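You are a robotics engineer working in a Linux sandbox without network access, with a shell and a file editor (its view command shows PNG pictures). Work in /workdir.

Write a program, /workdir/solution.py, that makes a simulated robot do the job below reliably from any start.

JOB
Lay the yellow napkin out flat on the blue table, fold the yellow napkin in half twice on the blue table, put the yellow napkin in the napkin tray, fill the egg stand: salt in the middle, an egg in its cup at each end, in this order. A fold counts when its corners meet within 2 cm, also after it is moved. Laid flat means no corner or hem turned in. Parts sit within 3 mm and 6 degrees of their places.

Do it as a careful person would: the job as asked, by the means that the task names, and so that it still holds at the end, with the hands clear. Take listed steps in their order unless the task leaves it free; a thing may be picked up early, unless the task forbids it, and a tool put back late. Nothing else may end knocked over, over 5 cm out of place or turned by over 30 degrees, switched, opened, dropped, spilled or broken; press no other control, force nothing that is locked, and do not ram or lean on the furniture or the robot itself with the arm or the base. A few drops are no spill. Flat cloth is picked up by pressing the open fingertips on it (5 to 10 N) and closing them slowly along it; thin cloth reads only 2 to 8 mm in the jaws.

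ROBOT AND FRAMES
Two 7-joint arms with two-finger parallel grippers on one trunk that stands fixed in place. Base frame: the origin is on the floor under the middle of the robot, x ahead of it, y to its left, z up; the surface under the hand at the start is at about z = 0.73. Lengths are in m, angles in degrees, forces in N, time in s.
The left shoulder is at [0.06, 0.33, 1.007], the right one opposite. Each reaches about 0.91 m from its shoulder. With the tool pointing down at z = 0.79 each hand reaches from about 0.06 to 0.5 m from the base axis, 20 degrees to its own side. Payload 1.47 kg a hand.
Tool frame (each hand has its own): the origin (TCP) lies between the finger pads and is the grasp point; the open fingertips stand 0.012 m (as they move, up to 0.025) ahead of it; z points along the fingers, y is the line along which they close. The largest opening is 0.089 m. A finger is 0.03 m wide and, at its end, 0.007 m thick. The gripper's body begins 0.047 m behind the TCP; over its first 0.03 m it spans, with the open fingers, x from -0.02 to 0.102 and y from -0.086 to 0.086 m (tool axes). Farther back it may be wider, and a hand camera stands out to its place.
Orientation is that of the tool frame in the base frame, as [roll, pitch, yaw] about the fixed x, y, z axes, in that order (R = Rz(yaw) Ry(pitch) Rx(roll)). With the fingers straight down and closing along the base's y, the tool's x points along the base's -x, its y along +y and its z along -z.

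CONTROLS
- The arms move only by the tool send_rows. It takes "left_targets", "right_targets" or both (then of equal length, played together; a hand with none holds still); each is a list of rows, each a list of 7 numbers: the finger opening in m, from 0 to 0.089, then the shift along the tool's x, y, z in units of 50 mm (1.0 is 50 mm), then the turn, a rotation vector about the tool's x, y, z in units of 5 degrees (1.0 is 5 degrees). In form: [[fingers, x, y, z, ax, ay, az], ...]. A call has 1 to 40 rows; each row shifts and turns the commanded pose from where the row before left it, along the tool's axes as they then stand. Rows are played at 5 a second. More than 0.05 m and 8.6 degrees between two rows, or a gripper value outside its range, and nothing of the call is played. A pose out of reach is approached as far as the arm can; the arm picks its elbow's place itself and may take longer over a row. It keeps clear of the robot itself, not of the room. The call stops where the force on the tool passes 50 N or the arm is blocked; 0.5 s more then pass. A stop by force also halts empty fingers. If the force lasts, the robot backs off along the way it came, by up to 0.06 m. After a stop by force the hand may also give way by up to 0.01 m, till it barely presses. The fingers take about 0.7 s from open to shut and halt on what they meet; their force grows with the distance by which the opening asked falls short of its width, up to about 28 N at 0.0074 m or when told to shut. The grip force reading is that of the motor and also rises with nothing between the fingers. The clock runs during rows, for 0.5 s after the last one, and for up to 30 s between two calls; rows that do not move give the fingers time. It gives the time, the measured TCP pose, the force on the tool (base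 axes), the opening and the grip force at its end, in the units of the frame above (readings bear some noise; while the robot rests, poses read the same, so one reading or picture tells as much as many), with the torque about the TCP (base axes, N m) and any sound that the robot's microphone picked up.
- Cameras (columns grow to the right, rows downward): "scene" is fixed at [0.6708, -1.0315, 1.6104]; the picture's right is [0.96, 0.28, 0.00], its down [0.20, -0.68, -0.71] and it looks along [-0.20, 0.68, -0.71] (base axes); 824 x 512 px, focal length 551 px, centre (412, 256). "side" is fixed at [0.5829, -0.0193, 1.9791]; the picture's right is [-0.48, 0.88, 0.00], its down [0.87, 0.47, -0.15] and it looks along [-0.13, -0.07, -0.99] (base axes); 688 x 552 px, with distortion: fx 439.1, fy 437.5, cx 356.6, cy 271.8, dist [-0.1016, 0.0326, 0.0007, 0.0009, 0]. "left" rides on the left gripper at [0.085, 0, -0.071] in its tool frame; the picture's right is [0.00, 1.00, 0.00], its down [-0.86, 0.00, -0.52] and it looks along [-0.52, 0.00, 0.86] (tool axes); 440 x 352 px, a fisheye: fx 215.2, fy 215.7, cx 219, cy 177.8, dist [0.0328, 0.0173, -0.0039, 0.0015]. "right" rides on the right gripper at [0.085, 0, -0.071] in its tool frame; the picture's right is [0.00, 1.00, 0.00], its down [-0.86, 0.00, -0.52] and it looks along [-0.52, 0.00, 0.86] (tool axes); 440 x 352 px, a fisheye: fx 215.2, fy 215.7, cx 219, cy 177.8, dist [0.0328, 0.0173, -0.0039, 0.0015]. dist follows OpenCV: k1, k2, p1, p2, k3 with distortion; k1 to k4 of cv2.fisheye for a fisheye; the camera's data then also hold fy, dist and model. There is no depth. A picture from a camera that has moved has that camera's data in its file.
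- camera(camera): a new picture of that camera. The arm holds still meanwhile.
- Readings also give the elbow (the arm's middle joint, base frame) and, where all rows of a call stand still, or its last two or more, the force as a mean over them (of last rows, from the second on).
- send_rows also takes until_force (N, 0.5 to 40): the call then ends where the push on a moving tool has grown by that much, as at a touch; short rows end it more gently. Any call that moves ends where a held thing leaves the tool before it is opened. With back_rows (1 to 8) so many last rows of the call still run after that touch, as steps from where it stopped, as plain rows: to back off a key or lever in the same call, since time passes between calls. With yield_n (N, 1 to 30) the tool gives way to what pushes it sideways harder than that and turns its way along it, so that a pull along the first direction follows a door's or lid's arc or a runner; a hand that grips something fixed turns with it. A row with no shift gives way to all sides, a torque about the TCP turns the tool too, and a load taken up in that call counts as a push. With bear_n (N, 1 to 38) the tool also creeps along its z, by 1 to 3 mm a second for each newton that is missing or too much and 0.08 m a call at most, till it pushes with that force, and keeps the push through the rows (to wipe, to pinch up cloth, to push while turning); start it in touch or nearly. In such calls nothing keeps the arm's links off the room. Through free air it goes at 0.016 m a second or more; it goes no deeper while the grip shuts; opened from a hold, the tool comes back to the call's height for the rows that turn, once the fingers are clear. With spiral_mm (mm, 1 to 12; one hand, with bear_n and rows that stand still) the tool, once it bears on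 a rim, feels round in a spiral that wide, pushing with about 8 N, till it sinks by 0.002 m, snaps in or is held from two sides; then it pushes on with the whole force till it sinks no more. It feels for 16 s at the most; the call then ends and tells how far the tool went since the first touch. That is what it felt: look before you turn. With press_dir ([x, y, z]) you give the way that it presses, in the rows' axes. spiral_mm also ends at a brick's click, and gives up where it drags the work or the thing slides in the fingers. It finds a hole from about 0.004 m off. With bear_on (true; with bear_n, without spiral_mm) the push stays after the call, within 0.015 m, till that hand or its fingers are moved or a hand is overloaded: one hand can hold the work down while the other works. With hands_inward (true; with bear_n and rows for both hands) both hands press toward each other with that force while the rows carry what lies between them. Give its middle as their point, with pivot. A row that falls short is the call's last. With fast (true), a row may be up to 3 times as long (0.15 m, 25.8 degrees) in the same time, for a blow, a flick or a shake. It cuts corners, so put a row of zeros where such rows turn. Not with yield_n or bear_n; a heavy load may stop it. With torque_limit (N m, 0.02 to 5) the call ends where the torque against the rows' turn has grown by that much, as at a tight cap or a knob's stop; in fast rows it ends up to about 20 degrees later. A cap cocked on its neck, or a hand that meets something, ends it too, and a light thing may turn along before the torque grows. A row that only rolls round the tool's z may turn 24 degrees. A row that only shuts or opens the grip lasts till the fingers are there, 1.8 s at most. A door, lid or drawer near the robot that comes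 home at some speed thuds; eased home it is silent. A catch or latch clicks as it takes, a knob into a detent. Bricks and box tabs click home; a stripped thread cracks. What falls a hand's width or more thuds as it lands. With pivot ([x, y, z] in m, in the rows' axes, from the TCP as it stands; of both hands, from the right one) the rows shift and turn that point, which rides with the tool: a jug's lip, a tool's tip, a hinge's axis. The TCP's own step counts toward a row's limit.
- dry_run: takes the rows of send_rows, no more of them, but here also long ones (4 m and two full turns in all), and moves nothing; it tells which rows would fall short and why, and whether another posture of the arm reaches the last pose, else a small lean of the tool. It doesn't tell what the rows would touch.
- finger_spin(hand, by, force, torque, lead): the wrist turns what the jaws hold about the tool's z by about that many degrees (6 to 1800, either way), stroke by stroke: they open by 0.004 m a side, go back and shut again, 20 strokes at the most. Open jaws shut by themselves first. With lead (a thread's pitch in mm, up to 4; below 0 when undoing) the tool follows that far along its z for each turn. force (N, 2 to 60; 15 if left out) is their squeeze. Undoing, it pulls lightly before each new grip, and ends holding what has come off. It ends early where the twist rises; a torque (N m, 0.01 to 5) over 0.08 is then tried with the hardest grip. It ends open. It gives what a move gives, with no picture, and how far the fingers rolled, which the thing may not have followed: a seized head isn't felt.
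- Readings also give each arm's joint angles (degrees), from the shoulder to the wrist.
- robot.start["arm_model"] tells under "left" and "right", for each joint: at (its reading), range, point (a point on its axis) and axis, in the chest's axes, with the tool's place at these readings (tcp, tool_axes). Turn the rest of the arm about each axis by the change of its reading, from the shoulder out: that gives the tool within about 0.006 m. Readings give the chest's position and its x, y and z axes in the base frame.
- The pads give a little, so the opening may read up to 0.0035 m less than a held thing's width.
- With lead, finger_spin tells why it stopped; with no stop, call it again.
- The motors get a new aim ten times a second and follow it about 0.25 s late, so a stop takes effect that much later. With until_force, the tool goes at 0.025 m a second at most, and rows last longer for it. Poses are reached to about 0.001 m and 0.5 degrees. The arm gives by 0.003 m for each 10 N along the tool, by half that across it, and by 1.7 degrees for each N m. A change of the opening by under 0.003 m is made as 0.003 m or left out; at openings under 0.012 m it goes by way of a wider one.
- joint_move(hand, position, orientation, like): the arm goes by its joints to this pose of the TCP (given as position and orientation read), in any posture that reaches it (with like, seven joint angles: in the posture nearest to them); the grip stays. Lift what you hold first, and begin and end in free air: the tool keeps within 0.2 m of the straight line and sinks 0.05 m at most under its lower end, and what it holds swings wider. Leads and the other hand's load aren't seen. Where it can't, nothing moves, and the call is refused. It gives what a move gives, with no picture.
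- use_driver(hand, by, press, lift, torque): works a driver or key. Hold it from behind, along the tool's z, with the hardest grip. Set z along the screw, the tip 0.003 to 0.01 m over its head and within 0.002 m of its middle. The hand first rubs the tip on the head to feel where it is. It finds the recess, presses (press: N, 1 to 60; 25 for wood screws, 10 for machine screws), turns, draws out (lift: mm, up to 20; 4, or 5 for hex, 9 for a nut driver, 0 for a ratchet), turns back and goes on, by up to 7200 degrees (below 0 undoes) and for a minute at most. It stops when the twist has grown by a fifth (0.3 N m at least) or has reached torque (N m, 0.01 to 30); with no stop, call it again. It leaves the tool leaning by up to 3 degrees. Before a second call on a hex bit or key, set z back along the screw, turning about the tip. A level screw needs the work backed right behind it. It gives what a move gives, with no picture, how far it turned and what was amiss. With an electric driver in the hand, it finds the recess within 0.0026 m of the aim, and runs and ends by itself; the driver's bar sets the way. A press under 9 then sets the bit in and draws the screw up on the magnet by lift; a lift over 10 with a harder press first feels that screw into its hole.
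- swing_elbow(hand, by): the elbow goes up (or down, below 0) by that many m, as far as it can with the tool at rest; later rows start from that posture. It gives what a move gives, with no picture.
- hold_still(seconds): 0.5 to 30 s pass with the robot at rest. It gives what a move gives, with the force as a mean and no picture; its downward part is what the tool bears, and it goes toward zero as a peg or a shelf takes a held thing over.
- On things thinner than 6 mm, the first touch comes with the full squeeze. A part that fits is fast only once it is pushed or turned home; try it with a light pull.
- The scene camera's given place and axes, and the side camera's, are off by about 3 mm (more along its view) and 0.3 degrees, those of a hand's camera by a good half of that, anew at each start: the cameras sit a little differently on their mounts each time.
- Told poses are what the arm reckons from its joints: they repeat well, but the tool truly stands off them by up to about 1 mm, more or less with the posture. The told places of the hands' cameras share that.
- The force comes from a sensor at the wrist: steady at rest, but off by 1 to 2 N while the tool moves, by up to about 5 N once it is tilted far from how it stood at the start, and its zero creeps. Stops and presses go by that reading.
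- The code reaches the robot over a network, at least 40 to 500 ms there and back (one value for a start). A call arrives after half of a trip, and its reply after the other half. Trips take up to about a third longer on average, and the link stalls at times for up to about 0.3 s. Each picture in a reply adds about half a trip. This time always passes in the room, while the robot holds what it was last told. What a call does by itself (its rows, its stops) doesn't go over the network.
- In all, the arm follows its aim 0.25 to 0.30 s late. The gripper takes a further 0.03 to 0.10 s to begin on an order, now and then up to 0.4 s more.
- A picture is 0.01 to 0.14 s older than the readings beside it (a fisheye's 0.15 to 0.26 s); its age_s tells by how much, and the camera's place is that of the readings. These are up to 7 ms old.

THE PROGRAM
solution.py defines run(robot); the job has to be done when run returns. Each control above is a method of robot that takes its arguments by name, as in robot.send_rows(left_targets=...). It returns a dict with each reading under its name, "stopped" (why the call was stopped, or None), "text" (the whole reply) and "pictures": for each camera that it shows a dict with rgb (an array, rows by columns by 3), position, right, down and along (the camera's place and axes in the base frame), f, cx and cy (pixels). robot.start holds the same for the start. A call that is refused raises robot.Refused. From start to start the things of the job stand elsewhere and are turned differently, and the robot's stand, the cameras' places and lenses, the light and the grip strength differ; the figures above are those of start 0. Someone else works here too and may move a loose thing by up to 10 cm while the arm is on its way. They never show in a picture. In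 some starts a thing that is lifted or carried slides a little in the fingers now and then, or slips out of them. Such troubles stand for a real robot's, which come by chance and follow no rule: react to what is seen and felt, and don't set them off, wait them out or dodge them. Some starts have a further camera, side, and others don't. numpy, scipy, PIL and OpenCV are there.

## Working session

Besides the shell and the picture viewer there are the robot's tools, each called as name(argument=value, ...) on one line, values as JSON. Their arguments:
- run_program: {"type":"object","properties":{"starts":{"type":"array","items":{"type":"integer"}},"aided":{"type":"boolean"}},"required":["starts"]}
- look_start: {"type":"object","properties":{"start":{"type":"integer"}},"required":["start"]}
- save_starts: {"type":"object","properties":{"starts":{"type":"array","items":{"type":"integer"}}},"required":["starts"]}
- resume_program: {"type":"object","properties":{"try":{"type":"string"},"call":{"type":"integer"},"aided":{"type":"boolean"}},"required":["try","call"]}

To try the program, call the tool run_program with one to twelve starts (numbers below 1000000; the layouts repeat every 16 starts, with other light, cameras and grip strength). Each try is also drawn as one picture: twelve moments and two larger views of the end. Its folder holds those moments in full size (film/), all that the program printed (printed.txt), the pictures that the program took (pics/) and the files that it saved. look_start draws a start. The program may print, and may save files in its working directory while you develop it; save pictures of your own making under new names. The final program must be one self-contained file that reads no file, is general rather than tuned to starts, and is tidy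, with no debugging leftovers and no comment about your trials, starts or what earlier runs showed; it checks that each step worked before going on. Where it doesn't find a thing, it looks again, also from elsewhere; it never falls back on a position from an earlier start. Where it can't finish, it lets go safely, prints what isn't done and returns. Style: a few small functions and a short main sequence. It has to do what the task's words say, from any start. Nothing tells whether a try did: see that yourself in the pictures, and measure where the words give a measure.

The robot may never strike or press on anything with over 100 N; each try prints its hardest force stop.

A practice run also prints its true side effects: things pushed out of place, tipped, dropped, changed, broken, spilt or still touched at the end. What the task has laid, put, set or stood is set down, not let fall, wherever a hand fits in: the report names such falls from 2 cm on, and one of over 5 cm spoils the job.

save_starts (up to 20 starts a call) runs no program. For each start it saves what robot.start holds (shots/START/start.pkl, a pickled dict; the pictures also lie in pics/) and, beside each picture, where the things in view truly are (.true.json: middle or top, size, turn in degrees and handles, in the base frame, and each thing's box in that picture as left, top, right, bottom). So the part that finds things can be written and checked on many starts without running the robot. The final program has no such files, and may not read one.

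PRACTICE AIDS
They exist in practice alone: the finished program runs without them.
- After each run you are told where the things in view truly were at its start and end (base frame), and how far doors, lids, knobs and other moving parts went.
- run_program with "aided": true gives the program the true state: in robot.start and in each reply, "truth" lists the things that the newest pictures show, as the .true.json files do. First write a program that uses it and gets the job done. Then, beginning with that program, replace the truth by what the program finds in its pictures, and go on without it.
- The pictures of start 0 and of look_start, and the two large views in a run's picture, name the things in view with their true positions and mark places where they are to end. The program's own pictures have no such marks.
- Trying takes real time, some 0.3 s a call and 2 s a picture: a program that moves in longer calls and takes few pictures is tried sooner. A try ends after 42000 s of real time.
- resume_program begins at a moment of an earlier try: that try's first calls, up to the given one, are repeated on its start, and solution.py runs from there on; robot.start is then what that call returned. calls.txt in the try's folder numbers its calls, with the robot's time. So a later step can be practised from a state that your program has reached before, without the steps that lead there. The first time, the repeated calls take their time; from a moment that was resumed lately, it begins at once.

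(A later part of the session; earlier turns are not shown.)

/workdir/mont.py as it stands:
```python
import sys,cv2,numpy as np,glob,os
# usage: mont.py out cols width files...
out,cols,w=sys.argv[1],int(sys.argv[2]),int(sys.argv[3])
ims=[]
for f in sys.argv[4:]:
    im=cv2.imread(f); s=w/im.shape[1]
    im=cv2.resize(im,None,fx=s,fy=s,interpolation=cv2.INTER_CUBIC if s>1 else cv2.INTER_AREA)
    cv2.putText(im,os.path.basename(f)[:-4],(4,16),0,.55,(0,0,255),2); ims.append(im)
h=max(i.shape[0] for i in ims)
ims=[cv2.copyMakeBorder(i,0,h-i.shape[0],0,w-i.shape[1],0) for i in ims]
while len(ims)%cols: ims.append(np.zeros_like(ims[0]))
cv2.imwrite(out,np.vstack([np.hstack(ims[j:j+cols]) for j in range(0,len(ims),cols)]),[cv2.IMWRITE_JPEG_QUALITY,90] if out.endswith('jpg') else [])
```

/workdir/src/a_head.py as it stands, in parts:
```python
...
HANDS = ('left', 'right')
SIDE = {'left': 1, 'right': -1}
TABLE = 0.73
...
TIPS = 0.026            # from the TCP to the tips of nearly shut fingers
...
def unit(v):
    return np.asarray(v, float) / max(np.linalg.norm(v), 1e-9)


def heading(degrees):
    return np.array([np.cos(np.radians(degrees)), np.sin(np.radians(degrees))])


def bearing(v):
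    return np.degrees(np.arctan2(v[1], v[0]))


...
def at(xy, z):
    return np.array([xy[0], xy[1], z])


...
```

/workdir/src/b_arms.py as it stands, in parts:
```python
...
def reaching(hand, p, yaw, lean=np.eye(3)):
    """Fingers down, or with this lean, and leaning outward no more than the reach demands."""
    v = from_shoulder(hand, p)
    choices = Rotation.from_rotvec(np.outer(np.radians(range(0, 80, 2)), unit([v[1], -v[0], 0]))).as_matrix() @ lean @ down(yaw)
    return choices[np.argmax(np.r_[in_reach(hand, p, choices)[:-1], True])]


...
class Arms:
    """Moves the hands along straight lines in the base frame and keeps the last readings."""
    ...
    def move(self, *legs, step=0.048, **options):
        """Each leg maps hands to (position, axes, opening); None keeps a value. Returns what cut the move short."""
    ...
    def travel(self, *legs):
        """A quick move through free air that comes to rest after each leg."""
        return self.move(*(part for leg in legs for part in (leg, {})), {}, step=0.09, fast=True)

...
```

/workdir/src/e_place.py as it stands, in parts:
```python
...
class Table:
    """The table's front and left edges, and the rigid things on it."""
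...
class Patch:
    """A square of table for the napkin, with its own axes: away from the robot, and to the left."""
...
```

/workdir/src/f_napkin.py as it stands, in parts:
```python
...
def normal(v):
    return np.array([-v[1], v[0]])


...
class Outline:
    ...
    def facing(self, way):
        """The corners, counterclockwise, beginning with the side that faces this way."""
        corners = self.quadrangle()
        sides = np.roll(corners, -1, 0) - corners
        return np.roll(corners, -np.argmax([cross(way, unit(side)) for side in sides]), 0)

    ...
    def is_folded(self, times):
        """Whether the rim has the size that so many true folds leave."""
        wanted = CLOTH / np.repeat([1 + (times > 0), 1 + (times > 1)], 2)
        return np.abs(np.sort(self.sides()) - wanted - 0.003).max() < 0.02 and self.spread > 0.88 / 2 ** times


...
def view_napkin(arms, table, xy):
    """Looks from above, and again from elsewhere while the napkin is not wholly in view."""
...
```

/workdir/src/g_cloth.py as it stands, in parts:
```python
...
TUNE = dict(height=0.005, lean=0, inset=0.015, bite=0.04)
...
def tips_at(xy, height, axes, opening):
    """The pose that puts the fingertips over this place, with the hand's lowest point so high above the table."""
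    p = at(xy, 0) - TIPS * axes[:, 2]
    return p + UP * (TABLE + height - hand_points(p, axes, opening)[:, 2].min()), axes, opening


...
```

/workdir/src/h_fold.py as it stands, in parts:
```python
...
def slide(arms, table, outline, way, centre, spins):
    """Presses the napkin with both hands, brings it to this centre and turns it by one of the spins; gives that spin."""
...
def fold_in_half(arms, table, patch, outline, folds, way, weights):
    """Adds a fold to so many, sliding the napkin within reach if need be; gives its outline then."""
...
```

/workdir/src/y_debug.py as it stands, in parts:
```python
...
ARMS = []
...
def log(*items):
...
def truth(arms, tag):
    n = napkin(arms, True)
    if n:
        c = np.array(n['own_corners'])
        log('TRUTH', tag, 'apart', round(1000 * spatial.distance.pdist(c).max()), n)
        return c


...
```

View /workdir/v/m.jpg

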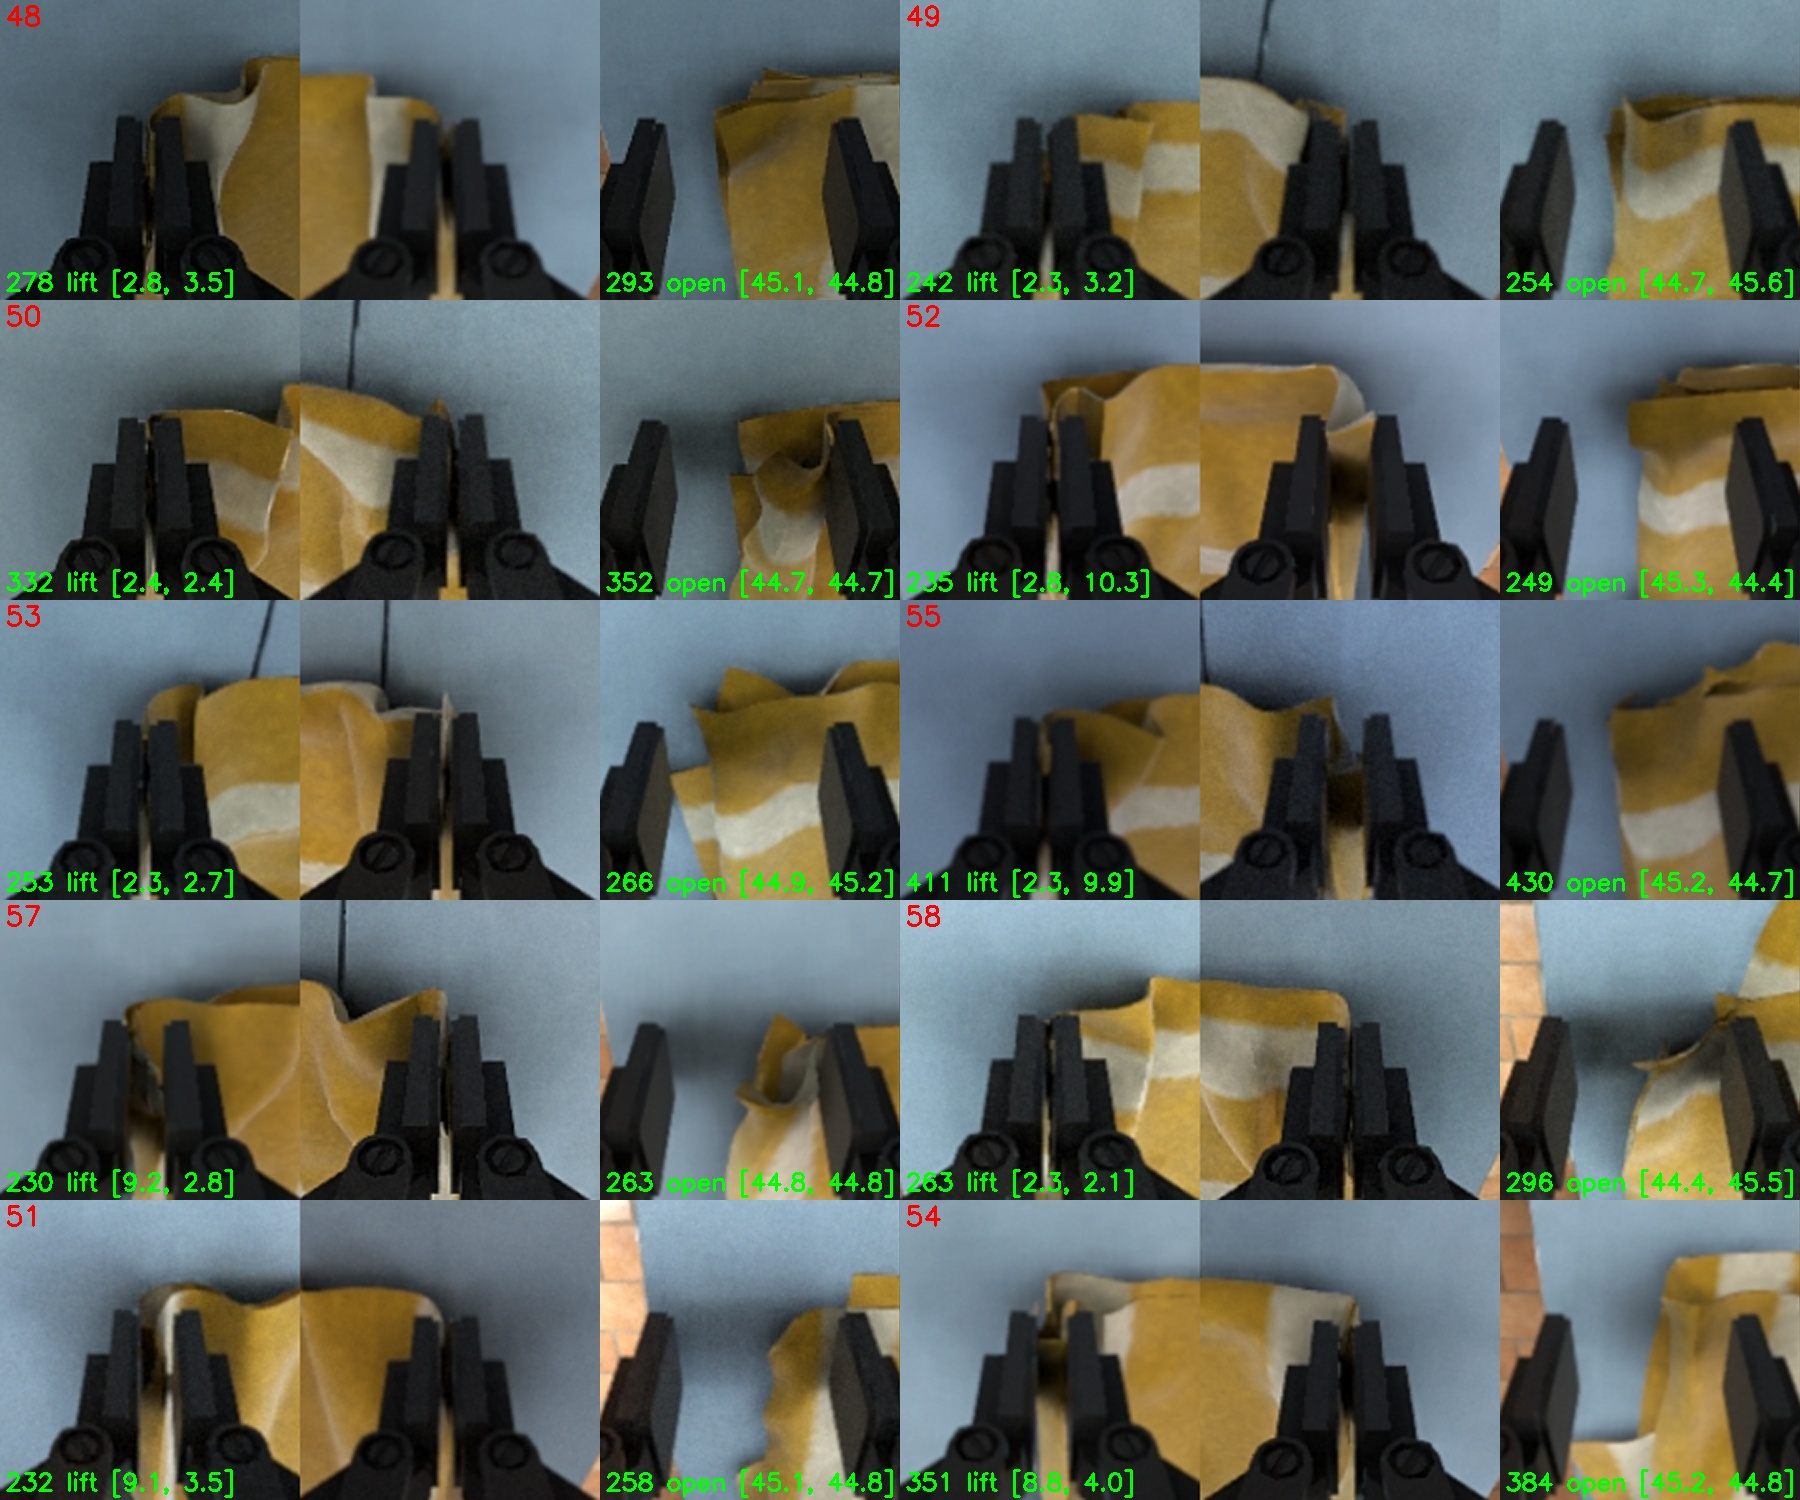

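```bash
sleep 8
```

```text
(no output)
```

```bash
sleep 8; cd /workdir; for s in 48 51 53 55 58; do echo $s $(grep -E 'FOLD' runs/037_start$s/log.txt | tail -1 | cut -c1-7) ; done; grep -nE ' 24[0-9]\.' runs/037_start53/calls.txt | cut -c1-80
```

```text
48 268.1
51 224.7
53 244.9
55 399.8
58 253.5
162:162 242.4 s send_rows
163:163 242.5 s camera
164:164 242.8 s camera
165:165 243.1 s dry_run
166:166 244.9 s send_rows
167:167 245.0 s camera
168:168 245.1 s camera
169:169 245.3 s camera
170:170 247.0 s send_rows
171:171 248.6 s send_rows
```

```bash
cd /workdir; echo == 63; grep -vE 'joints|quad' runs/037_start63/log.txt | cut -c1-150 | head -40; echo == 52; awk '$1>284' runs/037_start52/log.txt | grep -vE 'joints|quad' | cut -c1-170 | head -70
```

```text
== 63
   3.7 PATCH [0.551, -0.119] 0 front 0.366 tray [0.6554, -0.4765] 55.725 {'height': 0.018, 'lean': 40, 'inset': 0.009, 'bite': 0.034}
   8.0 rim salt 0 0.870 [1.5065, -0.3615]
  11.9 rim salt 0 0.847 [-2.4325, 2.1651]
  11.9 lens [-1.0826, 1.2163, 0.0]
  15.0 seen 1 cup [0.5963, 0.0288] 0.730  0 0.886 err [1.3, -0.2]
  18.9 still 0.746 [-0.6279, 2.9106]
  23.0 picked cup 0.052 25.300 [-0.0005, -0.0001, 0.0006]
  30.2 STOP stopped in row 5 (left hand): the force on the tool changed by as much as was asked
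  30.2 lower cup [0.0, 0.0, 0.0] [0.2399, 1.4978, -0.2018] 0.052
  41.1 seen 2 salt [0.3588, -0.0768] 0.730 lying 90 0.439 err [-92.2, -20.8]
  51.5 seen 3 salt [0.3596, -0.1002] 0.730 lying 275 0.401 err [-91.4, -44.2]
  61.6 seen 4 salt [0.3597, -0.0995] 0.730 lying 276 0.407 err [-91.3, -43.5]
  71.9 seen 5 salt [0.3499, -0.1072] 0.730 lying -1 0.409 err [-101.1, -51.2]
  82.0 seen 6 salt [0.3597, -0.1031] 0.730 lying 275 0.396 err [-91.3, -47.1]
  92.1 seen 7 salt [0.3592, -0.1037] 0.730 lying 275 0.396 err [-91.8, -47.7]
 102.1 seen 8 salt [0.3594, -0.1025] 0.730 lying 275 0.407 err [-91.6, -46.5]
 112.1 seen 9 salt [0.3592, -0.1034] 0.730 lying 274 0.392 err [-91.8, -47.4]
 122.1 seen 10 salt [0.3595, -0.1] 0.730 lying 275 0.400 err [-91.5, -44.0]
 127.9     clear_patch(arms, table, patch)     ~~~~~~~~~~~^^^^^^^^^^^^^^^^^^^^   File "solution.py", line 793, in clear_patch     raise Failed('the ta
== 52
 284.7 view 31 0.284 [0.174, 0.178, 0.173, 0.18] [2.0, 12.0, 3.0, 6.0] own=[[0.723, -0.301, 0.751], [0.725, -0.304, 0.742], [0.728, -0.303, 0.743], [0.738, -0.305, 0.743]
 284.7 IN TRAY 0.017
 295.2 rim salt 0 0.876 [0.132, 1.0966]
 297.8 seen 32 salt [0.6316, 0.2723] 0.730  0 0.750 err [0.6, 0.3]
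 301.9 still 0.491 [-0.2594, -4.8958]
 306.4 picked salt 0.031 16.300 [-0.0008, 0.0, -0.0004]
 313.0 STOP stopped in row 10 (left hand): the force on the tool changed by as much as was asked
 313.0 lower salt [0.0, 0.0, 0.0] [-0.5932, -0.1768, 0.4015] 0.031
 319.5 sits salt True 0.910 [0.449, -0.0299] shaker[0,-1]z0.741t0
 319.5 SEAT salt 0 True shaker[0,-1]z0.741t0
 321.8 rim cup 1 0.833 [0.1194, -0.0872]
 324.3 seen 33 cup [0.5945, 0.1559] 0.730  0 0.885 err [1.5, -0.1]
 327.0 still 0.781 [-0.6457, 0.2265]
 331.5 picked cup 0.050 17.000 [0.0008, -0.0004, 0.0003]
 337.4 STOP stopped in row 6 (left hand): the force on the tool changed by as much as was asked
 337.4 lower cup [0.0, 0.0, 0.0] [0.4612, 0.0579, 9.4997] 0.050
 339.8 STOP stopped in row 3 (left hand): the force on the tool changed by as much as was asked
 339.8 lower cup [1.6, 0.0, 0.0] [-0.0306, 0.3578, 9.397] 0.050
 342.3 STOP stopped in row 3 (left hand): the force on the tool changed by as much as was asked
 342.3 lower cup [-1.6, 0.0, 0.0] [0.5531, -0.7421, 9.3025] 0.050
 345.4 STOP stopped in row 7 (left hand): the force on the tool changed by as much as was asked
 345.4 lower cup [0.0, 1.4, 0.0] [-0.5388, 0.2508, 0.1924] 0.050
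 351.9 sits cup True 0.911 [-1.0063, 0.9007] cup[-1,-64]z0.741t0 shaker[0,-1]z0.741t0
 351.9 SEAT cup 1 True cup[-1,-64]z0.741t0 shaker[0,-1]z0.741t0
 354.3 rim cup 2 0.858 [0.0928, 0.4036]
 356.8 seen 34 cup [0.5611, 0.3013] 0.730  0 0.892 err [1.1, 0.3]
 361.1 still 0.853 [-0.0932, -0.3916]
 365.6 picked cup 0.051 19.300 [0.0003, -0.0001, 0.0001]
 372.9 STOP stopped in row 11 (left hand): the force on the tool changed by as much as was asked
 372.9 lower cup [0.0, 0.0, 0.0] [0.0336, -0.3266, -0.9] 0.050
 379.2 sits cup True 0.726 [1.1586, 1.8519] cup[-30,79]z0.73t0 cup[-20,-60]z0.741t0 shaker[1,0]z0.741t0
 379.2 SEAT cup 2 False cup[-30,79]z0.73t0 cup[-20,-60]z0.741t0 shaker[1,0]z0.741t0
 386.5 rim cup 2 0.732 [-3.2155, -1.0676]
 388.8 seen 35 cup [0.7168, 0.2349] 0.740  0 0.813 err [1.8, -1.1]
 391.4 seen 36 cup [0.7175, 0.2353] 0.740  0 0.778 err [2.5, -0.7]
 395.2 still 0.442 [0.291, -9.6969]
 398.1 seen 37 cup [0.7174, 0.2362] 0.740  0 0.793 err [2.4, 0.2]
 402.1 still 0.445 [0.3418, -10.1411]
 404.9 seen 38 cup [0.7173, 0.2357] 0.740  0 0.782 err [2.3, -0.3]
 408.8 still 0.443 [0.3367, -10.215]
 408.8 SEAT cup 2 False cup[-30,79]z0.73t0 cup[-20,-60]z0.741t0 shaker[1,0]z0.741t0
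 415.1 rim cup 2 0.738 [0.2533, 0.5969]
 417.5 seen 39 cup [0.7169, 0.235] 0.740  0 0.801 err [1.9, -1.0]
 421.2 still 0.455 [0.9958, -8.5111]
 424.1 seen 40 cup [0.7173, 0.2352] 0.740  0 0.773 err [2.3, -0.8]
 427.8 still 0.420 [0.2195, -9.6178]
 430.7 seen 41 cup [0.7172, 0.2355] 0.740  0 0.798 err [2.2, -0.5]
 435.3 still 0.439 [0.5078, -9.7691]
 435.3 SEAT cup 2 False cup[-30,79]z0.73t0 cup[-20,-60]z0.741t0 shaker[1,0]z0.741t0
 441.8 rim cup 2 0.685 [3.1933, 1.1365]
 444.1 seen 42 cup [0.7169, 0.2351] 0.740  0 0.815 err [1.9, -0.9]
 447.9 still 0.424 [0.3966, -9.1828]
 450.8 seen 43 cup [0.7174, 0.2356] 0.740  0 0.793 err [2.4, -0.4]
 454.6 still 0.438 [-0.0516, -9.7213]
 457.6 seen 44 cup [0.7176, 0.2356] 0.740  0 0.785 err [2.6, -0.4]
 461.5 still 0.438 [0.2771, -9.7571]
 461.5 SEAT cup 2 False cup[-30,79]z0.73t0 cup[-20,-60]z0.741t0 shaker[1,0]z0.741t0
 468.2 rim cup 2 0.702 [-0.4301, 0.312]
 470.5 seen 45 cup [0.7168, 0.2349] 0.740  0 0.801 err [1.8, -1.1]
 473.0 seen 46 cup [0.7175, 0.2353] 0.740  0 0.780 err [2.5, -0.7]
 476.9 still 0.455 [1.0447, -8.8581]
 479.8 seen 47 cup [0.7185, 0.2359] 0.740  0 0.772 err [3.5, -0.1]
 483.7 still 0.423 [-0.9929, -9.9304]
 486.6 seen 48 cup [0.7173, 0.2364] 0.740  0 0.769 err [2.3, 0.4]
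 490.5 still 0.462 [0.9298, -9.6779]
 490.5 SEAT cup 2 False cup[-30,79]z0.73t0 cup[-20,-60]z0.741t0 shaker[1,0]z0.741t0
 493.0     fill_stand(arms, table)     ~~~~~~~~~~^^^^^^^^^^^^^   File "solution.py", line 864, in fill_stand     raise Failed(f'the {kind} is not in its place in the egg 
```

```bash
cd /workdir; echo == 58; awk '$1<110' runs/037_start58/log.txt | grep -vE 'quad|seen|still|rim ' | cut -c1-330; echo == 57;  awk '$1>108 && $1<135' runs/037_start57/log.txt | grep -vE 'quad|joints|CANNOT|fall short' | cut -c1-230; echo == 54;  awk '$1>175 && $1<195' runs/037_start54/log.txt | grep -vE 'quad|joints|CANNOT|fall short' | cut -c1-230; echo; grep -c BAR runs/037_*/log.txt | tr '\n' ' '; grep -h CANNOT -A1 runs/037_start55/log.txt | tail -8 | cut -c1-300
```

```text
== 58
   3.9 PATCH [0.551, -0.18] 0 front 0.366 tray [0.6293, -0.5059] 85.485 {'height': 0.005, 'lean': 0, 'inset': 0.009, 'bite': 0.034}
  13.0 lens [0.0246, -0.5373, 0.0]
  17.3 WOUND right [141.0, -10.0, -122.0, 92.0, -8.0, 83.0, 110.0] [14.0, 0.0, 0.0, 110.0, 0.0, 70.0, 104.0] [-0.0006, -0.0002, -0.0004]
  20.7 UNWOUND right [20.0, 6.0, -7.0, 92.0, 1.0, 83.0, 103.0]
  20.7 WOUND left [142.0, 38.0, -128.0, 119.0, 29.0, 87.0, 96.0] [33.0, 0.0, 0.0, 110.0, 0.0, 70.0, 123.0] [-0.0008, 0.0014, -0.0001]
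  24.2 UNWOUND left [31.0, -19.0, 2.0, 120.0, 1.0, 78.0, 123.0]
  24.2 view 1 0.192 [0.112, 0.137, 0.158, 0.282] [8.0, 24.0, 6.0, 48.0] own=[[0.644, -0.15, 0.731], [0.582, -0.214, 0.731], [0.576, -0.161, 0.757], [0.643, 0.006, 0.732]] top=0.806 open=0.17
  24.2 joints [31, -19, 2, 120, 1, 78, 123] [20, 6, -7, 92, 1, 83, 103]
  31.4 lens right [0.25, -0.75, 0.0] 0.997
  33.6 view 2 0.193 [0.113, 0.143, 0.16, 0.287] [8.0, 27.0, 4.0, 54.0] own=[[0.644, -0.15, 0.731], [0.582, -0.214, 0.731], [0.576, -0.161, 0.757], [0.643, 0.006, 0.732]] top=0.806 open=0.17
  33.6 joints [31, -19, 2, 121, 0, 78, 123] [30, 6, -18, 92, 2, 83, 103]
  33.6 BAR 0.997   -22 0.164 [0.0, 0.0] facing 0.729 {1: 8, 2: 22}
  47.2 pinch [('l', [0.638, -0.025], 12, [0.0, 0.0]), ('r', [0.576, -0.177], -265, [0.0, 0.0])] [0.0028, 0.0055] [0.0028, 0.0028]
  55.9 STOP stopped in row 12 (right hand): the force on the tool changed by as much as was asked
  55.9 stretched 0.252 [0.0028, 0.0028]
  61.5 tips [[0.6872, -0.0538, 0.7352], [0.6895, -0.309, 0.735]] [0.0028, 0.0028]
  61.5 TRUTH laid apart 293 own=[[0.475, -0.22, 0.733], [0.679, -0.339, 0.761], [0.66, -0.254, 0.748], [0.694, -0.047, 0.741]] top=0.778 open=0.42
  70.1 view 5 0.522 [0.347, 0.322, 0.134, 0.36] [12.0, 74.0, 3.0, 59.0] own=[[0.499, -0.245, 0.732], [0.711, -0.362, 0.755], [0.686, -0.257, 0.741], [0.709, -0.031, 0.733]] top=0.769 open=0.49
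  70.1 joints [38, -19, -4, 121, -1, 78, 124] [39, 6, -27, 92, 3, 82, 102]
  70.1 BAR 3.149   -36 0.207 [0.0, 1.0] facing 0.987 {1: 8, 2: 22}
  82.8 pinch [('l', [0.654, -0.079], 42, [-0.09, 0.0]), ('r', [0.533, -0.248], -302, [0.0, 0.0])] [0.0092, 0.0016] [0.0092, 0.0016]
  84.7 SHORT {'left': [0.342, 0.004, -0.238], 'right': [0.223, 0.042, -0.23]} ['left hand out of reach, approached as far as the arm can: row 2 (row 2: joint 4 at its end (1 is at the shoulder); short by 0.009 m and 2.0 degrees)']
  88.3 SHORT {'left': [0.336, -0.05, -0.229], 'right': [0.207, 0.096, -0.213]} ['left hand out of reach, approached as far as the arm can: row 2 (row 2: joint 4 at its end (1 is at the shoulder); short by 0.007 m and 0.0 degrees)']
  88.3 stretched 0.216 [0.0092, 0.0016]
  89.3 SHORT {'left': [-0.04, -0.012, 0.087], 'right': [-0.187, 0.039, 0.121]} ['left hand out of reach, approached as far as the arm can: row 1 (row 1: joint 4 at its end (1 is at the shoulder); short by 0.03 m and 3.0 degrees)']
  89.3 tips [[0.6603, -0.0928, 0.8247], [0.5174, -0.2609, 0.8561]] [0.0092, 0.0016]
  89.3 TRUTH laid apart 291 own=[[0.514, -0.268, 0.878], [0.703, -0.35, 0.754], [0.653, -0.257, 0.754], [0.663, -0.062, 0.762]] top=0.878 open=0.29
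  91.2 SHORT {'left': [-0.044, -0.01, 0.077], 'right': [-0.169, 0.029, 0.102]} ['left hand out of reach, approached as far as the arm can: row 1 (row 1: joint 4 at its end (1 is at the shoulder); short by 0.008 m and 3.0 degrees)']
  93.2 SHORT {'left': [-0.074, -0.011, -0.034], 'right': [-0.188, 0.028, -0.014]} ['left hand out of reach, approached as far as the arm can: row 2 (row 2: joint 4 at its end (1 is at the shoulder); short by 0.004 m and 2.0 degrees)']
  94.7 SHORT {'left': [0.288, -0.208, -0.217], 'right': [0.014, -0.058, -0.206]} ['left hand out of reach, approached as far as the arm can: row 1 (row 1: joint 4 at its end (1 is at the shoulder); short by 0.036 m and 19.0 degrees)']
  94.7 WOUND right [34.0, 15.0, -28.0, 116.0, 9.0, 51.0, 108.0] [14.0, 0.0, 0.0, 110.0, 0.0, 70.0, 104.0] [0.0135, -0.0579, -0.2059]
  96.3 UNWOUND right [19.0, 5.0, -5.0, 92.0, 1.0, 82.0, 103.0]
  96.3 WOUND left [36.0, 88.0, 11.0, -4.0, -13.0, 88.0, -95.0] [33.0, 0.0, 0.0, 110.0, 0.0, 70.0, 123.0] [0.2882, -0.2076, -0.2173]
 101.5 UNWOUND left [30.0, -19.0, 2.0, 121.0, 1.0, 78.0, 123.0]
 101.5 view 8 0.332 [0.329, 0.187, 0.117, 0.205] [14.0, 53.0, 0.0, 6.0] own=[[0.492, -0.181, 0.731], [0.703, -0.348, 0.754], [0.656, -0.252, 0.732], [0.655, -0.06, 0.741]] top=0.79 open=0.32
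 101.5 joints [30, -19, 2, 121, 1, 78, 123] [19, 6, -5, 92, 1, 82, 103]
 101.5 BAR 1.431   45 0.206 [0.0, 0.0] facing 0.998 {1: 8, 2: 23}
== 57
 109.6 tips [[0.6689, 0.0598, 0.7364], [0.6687, -0.1203, 0.7346]] [0.0015, 0.002]
 109.6 TRUTH laid apart 397 own=[[0.668, 0.059, 0.738], [0.598, -0.149, 0.733], [0.409, -0.242, 0.732], [0.399, 0.052, 0.739]] top=0.759 open=0.66
 118.4 view 9 0.701 [0.287, 0.234, 0.262, 0.341] [15.0, 3.0, 1.0, 34.0] own=[[0.699, 0.074, 0.737], [0.634, -0.142, 0.732], [0.444, -0.246, 0.733], [0.437, 0.057, 0.739]] top=0.758 open=0.68
 118.4 BAR 3.564   1 0.260 [1.0, 0.0] facing 0.709 {1: 8, 2: 23}
 125.2 STOP stopped in row 5 (right hand): the force on the tool passed its limit at 50 N (the readings are from after the stop)
 130.6 view 10 0.700 [0.287, 0.236, 0.26, 0.338] [15.0, 3.0, 1.0, 32.0] own=[[0.699, 0.074, 0.737], [0.634, -0.142, 0.732], [0.444, -0.246, 0.733], [0.437, 0.057, 0.739]] top=0.758 open=0.68
 130.6 BAR 2.193   3 0.230 [0.0, 0.0] facing 0.978 {1: 8, 2: 22}
== 54
 182.1 view 12 0.571 [0.378, 0.21, 0.173, 0.317] [73.0, 19.0, 22.0, 7.0] own=[[0.559, 0.024, 0.731], [0.621, -0.274, 0.741], [0.737, -0.223, 0.741], [0.799, -0.043, 0.731]] top=0.768 open=0.53
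 182.1 BAR 3.817   11 0.262 [1.0, 1.0] facing 0.981 {1: 8, 2: 23}
 188.3 STOP stopped in row 5 (right hand): the force on the tool passed its limit at 50 N (the readings are from after the stop)
 193.6 view 13 0.574 [0.383, 0.2, 0.183, 0.324] [78.0, 16.0, 29.0, 6.0] own=[[0.559, 0.024, 0.731], [0.621, -0.274, 0.741], [0.737, -0.223, 0.741], [0.799, -0.043, 0.731]] top=0.768 open=0.53
 193.6 BAR 2.740   13 0.218 [1.0, 0.0] facing 0.446 {1: 8, 2: 23}

runs/037_start48/log.txt:4 runs/037_start49/log.txt:5 runs/037_start50/log.txt:5 runs/037_start51/log.txt:4 runs/037_start52/log.txt:3 runs/037_start53/log.txt:4 runs/037_start54/log.txt:7 runs/037_start55/log.txt:6 runs/037_start57/log.txt:4 runs/037_start58/log.txt:4 runs/037_start62/log.txt:6 runs/037_start63/log.txt:0  181.7 CANNOT left hand would fall short: row 6, 10, 11, 12 (row 6: the arm would meet the other arm; short by 0.085 m and 16.0 degrees; another posture of the arm reaches the last pose)
 181.7 BAR 5.143 whole  1 0.302 [0.71, 1.0] facing -0.999 {1: 8, 2: 22}
```

```bash
cd /workdir; ls runs/037_start63/pics/*left.png | head -14 | xargs -n1 basename | tr '\n' ' '; echo; awk '$2>360 && $2<381' runs/037_start52/calls.txt | tr '\n' '|'; echo; awk '$2>118 && $2<131' runs/037_start57/calls.txt | tr '\n' '|'; echo; ls runs/037_start52/pics/*.png | xargs -n1 basename | awk -F_ '$1>225 && $1<262' | tr '\n' ' '; ls runs/037_start52/film
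```

```text
000_left.png 002_left.png 004_left.png 008_left.png 010_left.png 013_left.png 015_left.png 026_left.png 029_left.png 031_left.png 034_left.png 036_left.png 039_left.png 041_left.png 
248 361.1 s send_rows|249 361.2 s camera|250 363.8 s send_rows|251 365.6 s send_rows|252 369.0 s send_rows|253 370.1 s send_rows|254 372.9 s send_rows|255 376.4 s send_rows|256 379.2 s send_rows|257 379.3 s camera|
67 118.4 s send_rows|68 118.6 s camera|69 119.2 s camera|70 120.1 s dry_run|71 123.5 s send_rows|72 125.2 s send_rows|73 127.2 s send_rows|74 130.6 s send_rows|75 130.8 s camera|
226_right.png 227_scene.png 229_right.png 230_scene.png 233_left.png 235_left.png 237_left.png 240_left.png 249_left.png 251_left.png 253_left.png 255_left.png 00_0s.png
01_53s.png
02_86s.png
03_134s.png
04_170s.png
05_203s.png
06_239s.png
07_277s.png
08_285s.png
09_357s.png
10_421s.png
11_493s.png
```

```bash
cd /workdir; ls runs/037_start52/pics/*.png | xargs -n1 basename | awk -F_ '$1>262 && $1<290' | tr '\n' ' '; python3 mont.py v/m.jpg 4 440 runs/037_start63/pics/{004,026,029}_left.png runs/037_start57/nap_09.png $(ls runs/037_start52/pics/*_left.png | awk -F/ '{split($4,a,"_"); if (a[1]>=255) print}' | head -7) runs/037_start54/nap_12.png
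```

```text
270_left.png 272_left.png 275_left.png 277_left.png 286_left.png 288_left.png 
```

View /workdir/v/m.jpg

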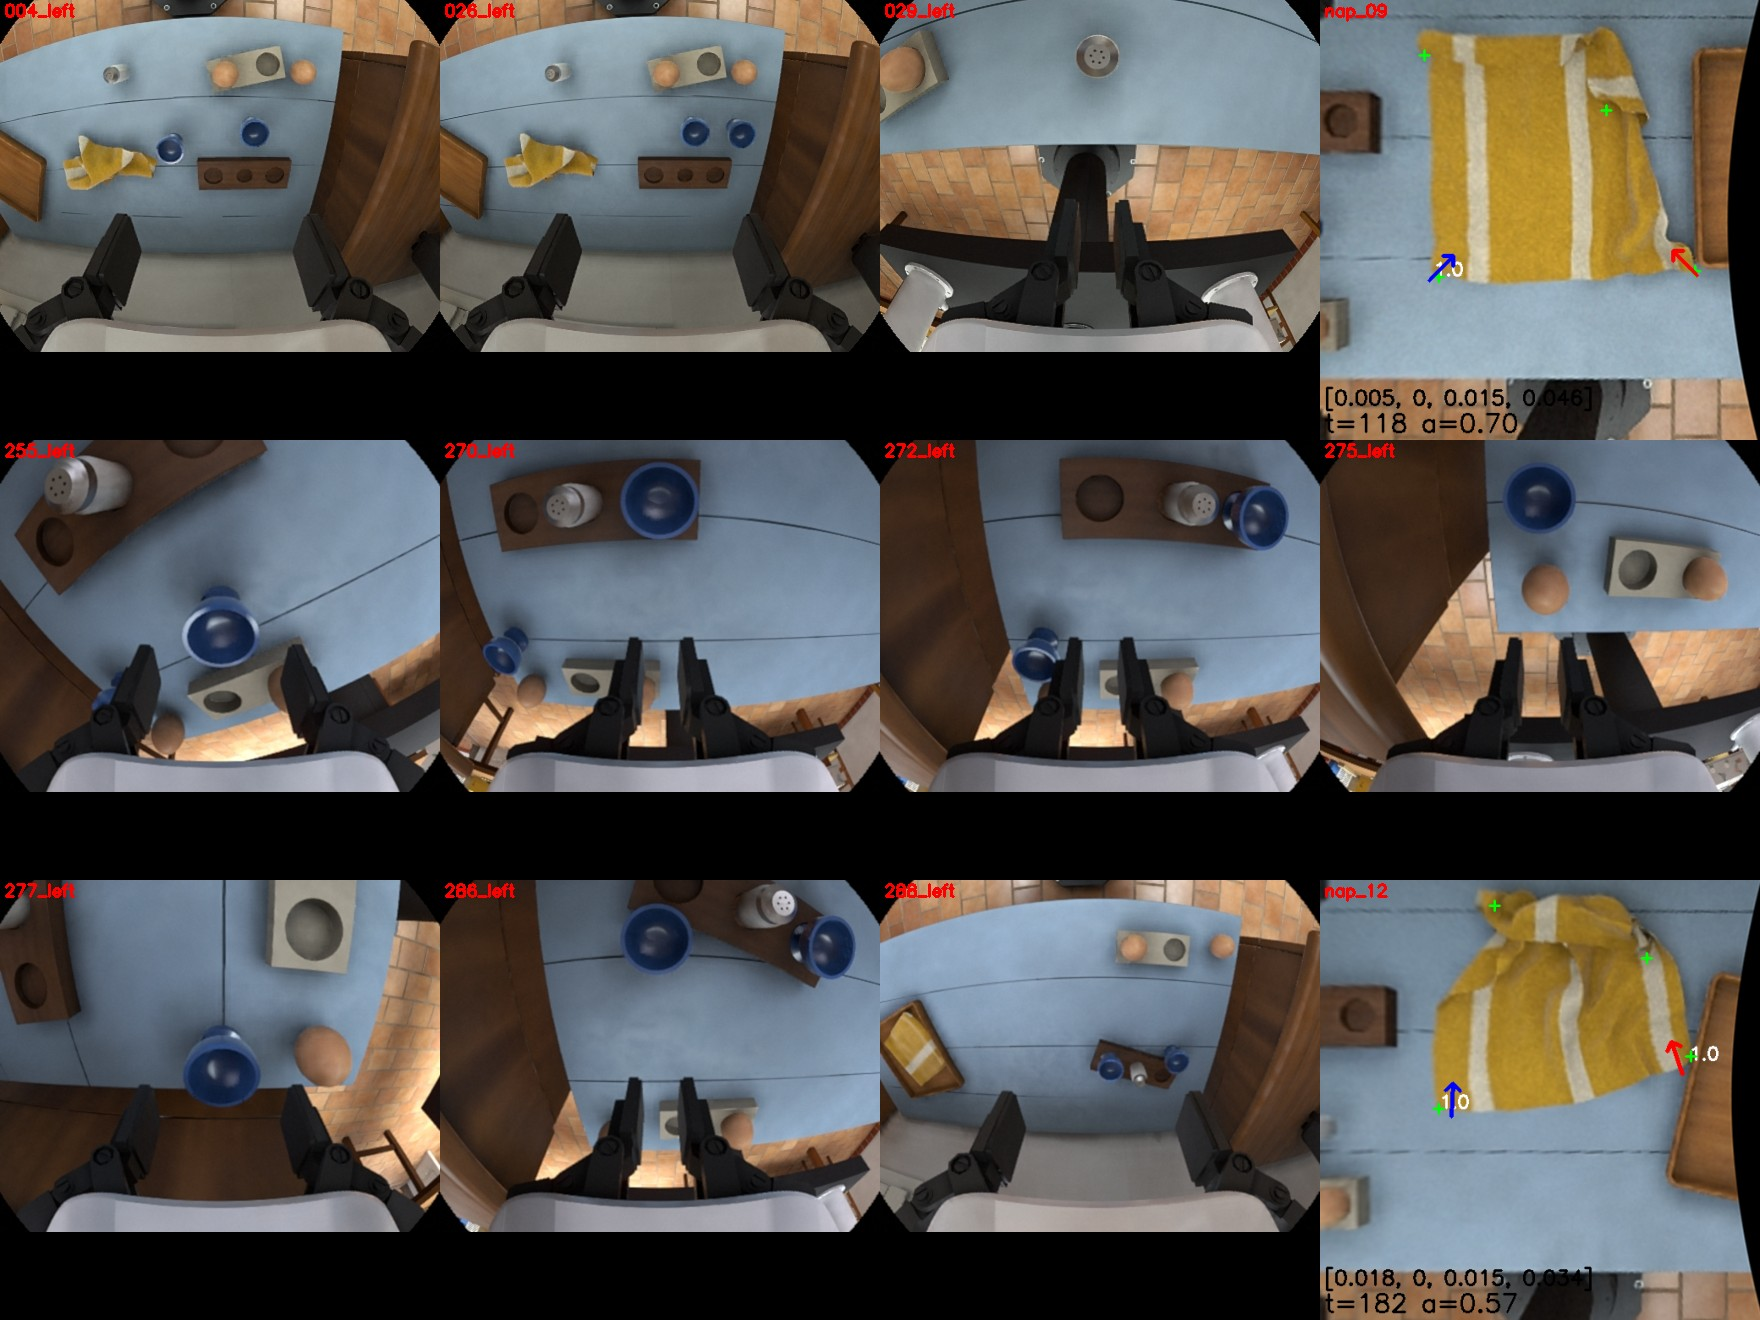

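```bash
cd /workdir; cat x.sh; grep -E 'lens' runs/037_start53/log.txt; awk '$2>222 && $2<227' runs/037_start53/calls.txt
cat > exp/e38.py <<'EOF'


def press(arms, table, outline, way):
    a, b = outline.facing(way)[1::-1]
    along, length = unit(a - b), np.linalg.norm(a - b)
    middle, span, yaw = (a + b) / 2 - 0.004 * normal(-along), max(length / 2, 0.118), bearing(along) - 90
    reach = length / 2 - 0.016 - span / 2
    shifts = np.linspace(reach, -reach, 5) if length > 0.25 else (reach, -reach, -span / 2 + 0.012)

    def pose(shift, height):
        spots = {h: middle + (shift + SIDE[h] * span / 2) * along for h in HANDS}
        return {h: tips_at(xy, height, reaching(h, at(xy, TABLE + TIPS), 270 * SIDE[h] + yaw), 0.0) for h, xy in spots.items()}
    arms.travel(pose(shifts[0], 0.12))
    arms.move(pose(shifts[0], 0.03))
    for shift in shifts:
        arms.move(pose(shift, 0.028), {**pose(shift, -0.0025), 'step': 0.011}, {'rows': 1})
        log('pressed', np.array([arms.state[h + '_force'] for h in HANDS]))
        truth(arms, 'dab')
        arms.move(pose(shift, 0.028))
    arms.move(pose(shifts[-1], 0.12))
    truth(arms, 'pressed')


def run(robot):
    arms = Arms(robot)
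    ARMS.append(arms)
    try:
        arms.lens_offset = {'left': np.array(LEFT) / 1000, 'right': np.array(RIGHT) / 1000}
        TUNE.update(height=0.018, lean=0, inset=0.009, bite=0.046)
        table = Table(arms)
        patch = Patch((0.489, -0.042), -12)
        outline = view_napkin(arms, table, patch.centre)
        log('FLAT')
        press(arms, table, outline, patch.away)
        outline = view_napkin(arms, table, patch.centre)
        log('HALF')
        spin = slide(arms, table, outline, patch.away, patch.centre, (-85, -75, 75, -60, 60))
        side = int(np.sign(spin))
        outline = view_napkin(arms, table, patch.centre)
        outline = fold_in_half(arms, table, patch, outline, 1, heading(patch.yaw + spin - 90 * side), (0.0, 1.0)[::side])
        log('QUARTER', outline.is_folded(2))
        press(arms, table, outline, heading(0))
        outline = view_napkin(arms, table, patch.centre)
        log('IN')
    except Exception:
        import traceback
        log(*traceback.format_exc().split('\n')[-6:])
EOF
```

```text
cat src/[a-y]_*.py "$@" > solution.py; python3 -c "import solution"
  11.2 lens [0.7963, 0.3407, 0.0]
  72.0 lens right [-2.0, 0.125, 0.0] 0.997
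150 223.1 s send_rows
151 223.2 s camera
152 225.1 s send_rows
153 225.2 s camera
154 225.4 s camera
155 225.7 s dry_run
```

```bash
cd /workdir; sed -i 's/np.array(LEFT)/np.array([0.8, 0.34, 0])/; s/np.array(RIGHT)/np.array([-2, 0.125, 0])/' exp/e38.py; sh x.sh exp/e38.py
```

```text
(no output)
```

resume_program(try="037_start53", call=152, aided=true)

```text
start 53: the program ran to its end; ended at 313 s after 85 calls; force stops 1, the hardest at 50 N; side effects: none; picture: runs/038_start53/film.png
truly, at the start (base frame, m): yellow napkin middle [0.441, -0.096, 0.751], its own corners [[0.516, -0.093, 0.731], [0.486, -0.186, 0.731], [0.426, -0.164, 0.731], [0.433, 0.031, 0.731]], 21% lying open; blue table top [0.551, -0.115, 0.73], turned -90.0 degrees; tray top [0.452, -0.367, 0.736], turned -117.0 degrees; egg cup middle [0.428, 0.334, 0.753], turned -98.0 degrees; boiled egg middle [0.327, 0.326, 0.758], turned 25.0 degrees; egg cup middle [0.352, 0.102, 0.753], turned 173.0 degrees; boiled egg middle [0.328, 0.242, 0.75], turned -71.0 degrees; salt shaker middle [0.49, 0.053, 0.76], turned 147.0 degrees; pulp egg holder middle [0.419, 0.221, 0.74], turned -97.0 degrees; egg stand middle [0.565, 0.22, 0.74], turned -90.0 degrees; napkin tray middle [0.452, -0.367, 0.744], turned -117.0 degrees
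truly, at the end (base frame, m): yellow napkin middle [0.404, -0.061, 0.734], its own corners [[0.316, 0.023, 0.737], [0.337, -0.011, 0.733], [0.318, -0.003, 0.731], [0.339, 0.033, 0.731]], 27% lying open; blue table top [0.551, -0.115, 0.73], turned -90.0 degrees; tray top [0.452, -0.367, 0.736], turned -117.0 degrees; egg cup middle [0.428, 0.334, 0.753], turned -98.0 degrees; boiled egg middle [0.327, 0.326, 0.758], turned 25.0 degrees; egg cup middle [0.665, 0.187, 0.753], turned 173.0 degrees; boiled egg middle [0.328, 0.242, 0.75], turned -71.0 degrees; salt shaker middle [0.664, 0.277, 0.76], turned 147.0 degrees; pulp egg holder middle [0.419, 0.221, 0.74], turned -97.0 degrees; egg stand middle [0.565, 0.22, 0.74], turned -90.0 degrees
truly, parts that move: terrace window handle turns from 0 (shut) to 90 (open) degrees: 0 at the start, 0 to 0 on the way, 0 at the end; radio tuning knob turns from 0 (shut) to 270 (open) degrees: 0 at the start, 0 to 0 on the way, 0 at the end; radio volume knob turns from 0 (shut) to 270 (open) degrees: 0 at the start, 0 to 0 on the way, 0 at the end; coaster drawer slides from 0 (shut) to 328 (open) mm: 0 at the start, 0 to 0 on the way, 0 at the end
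```

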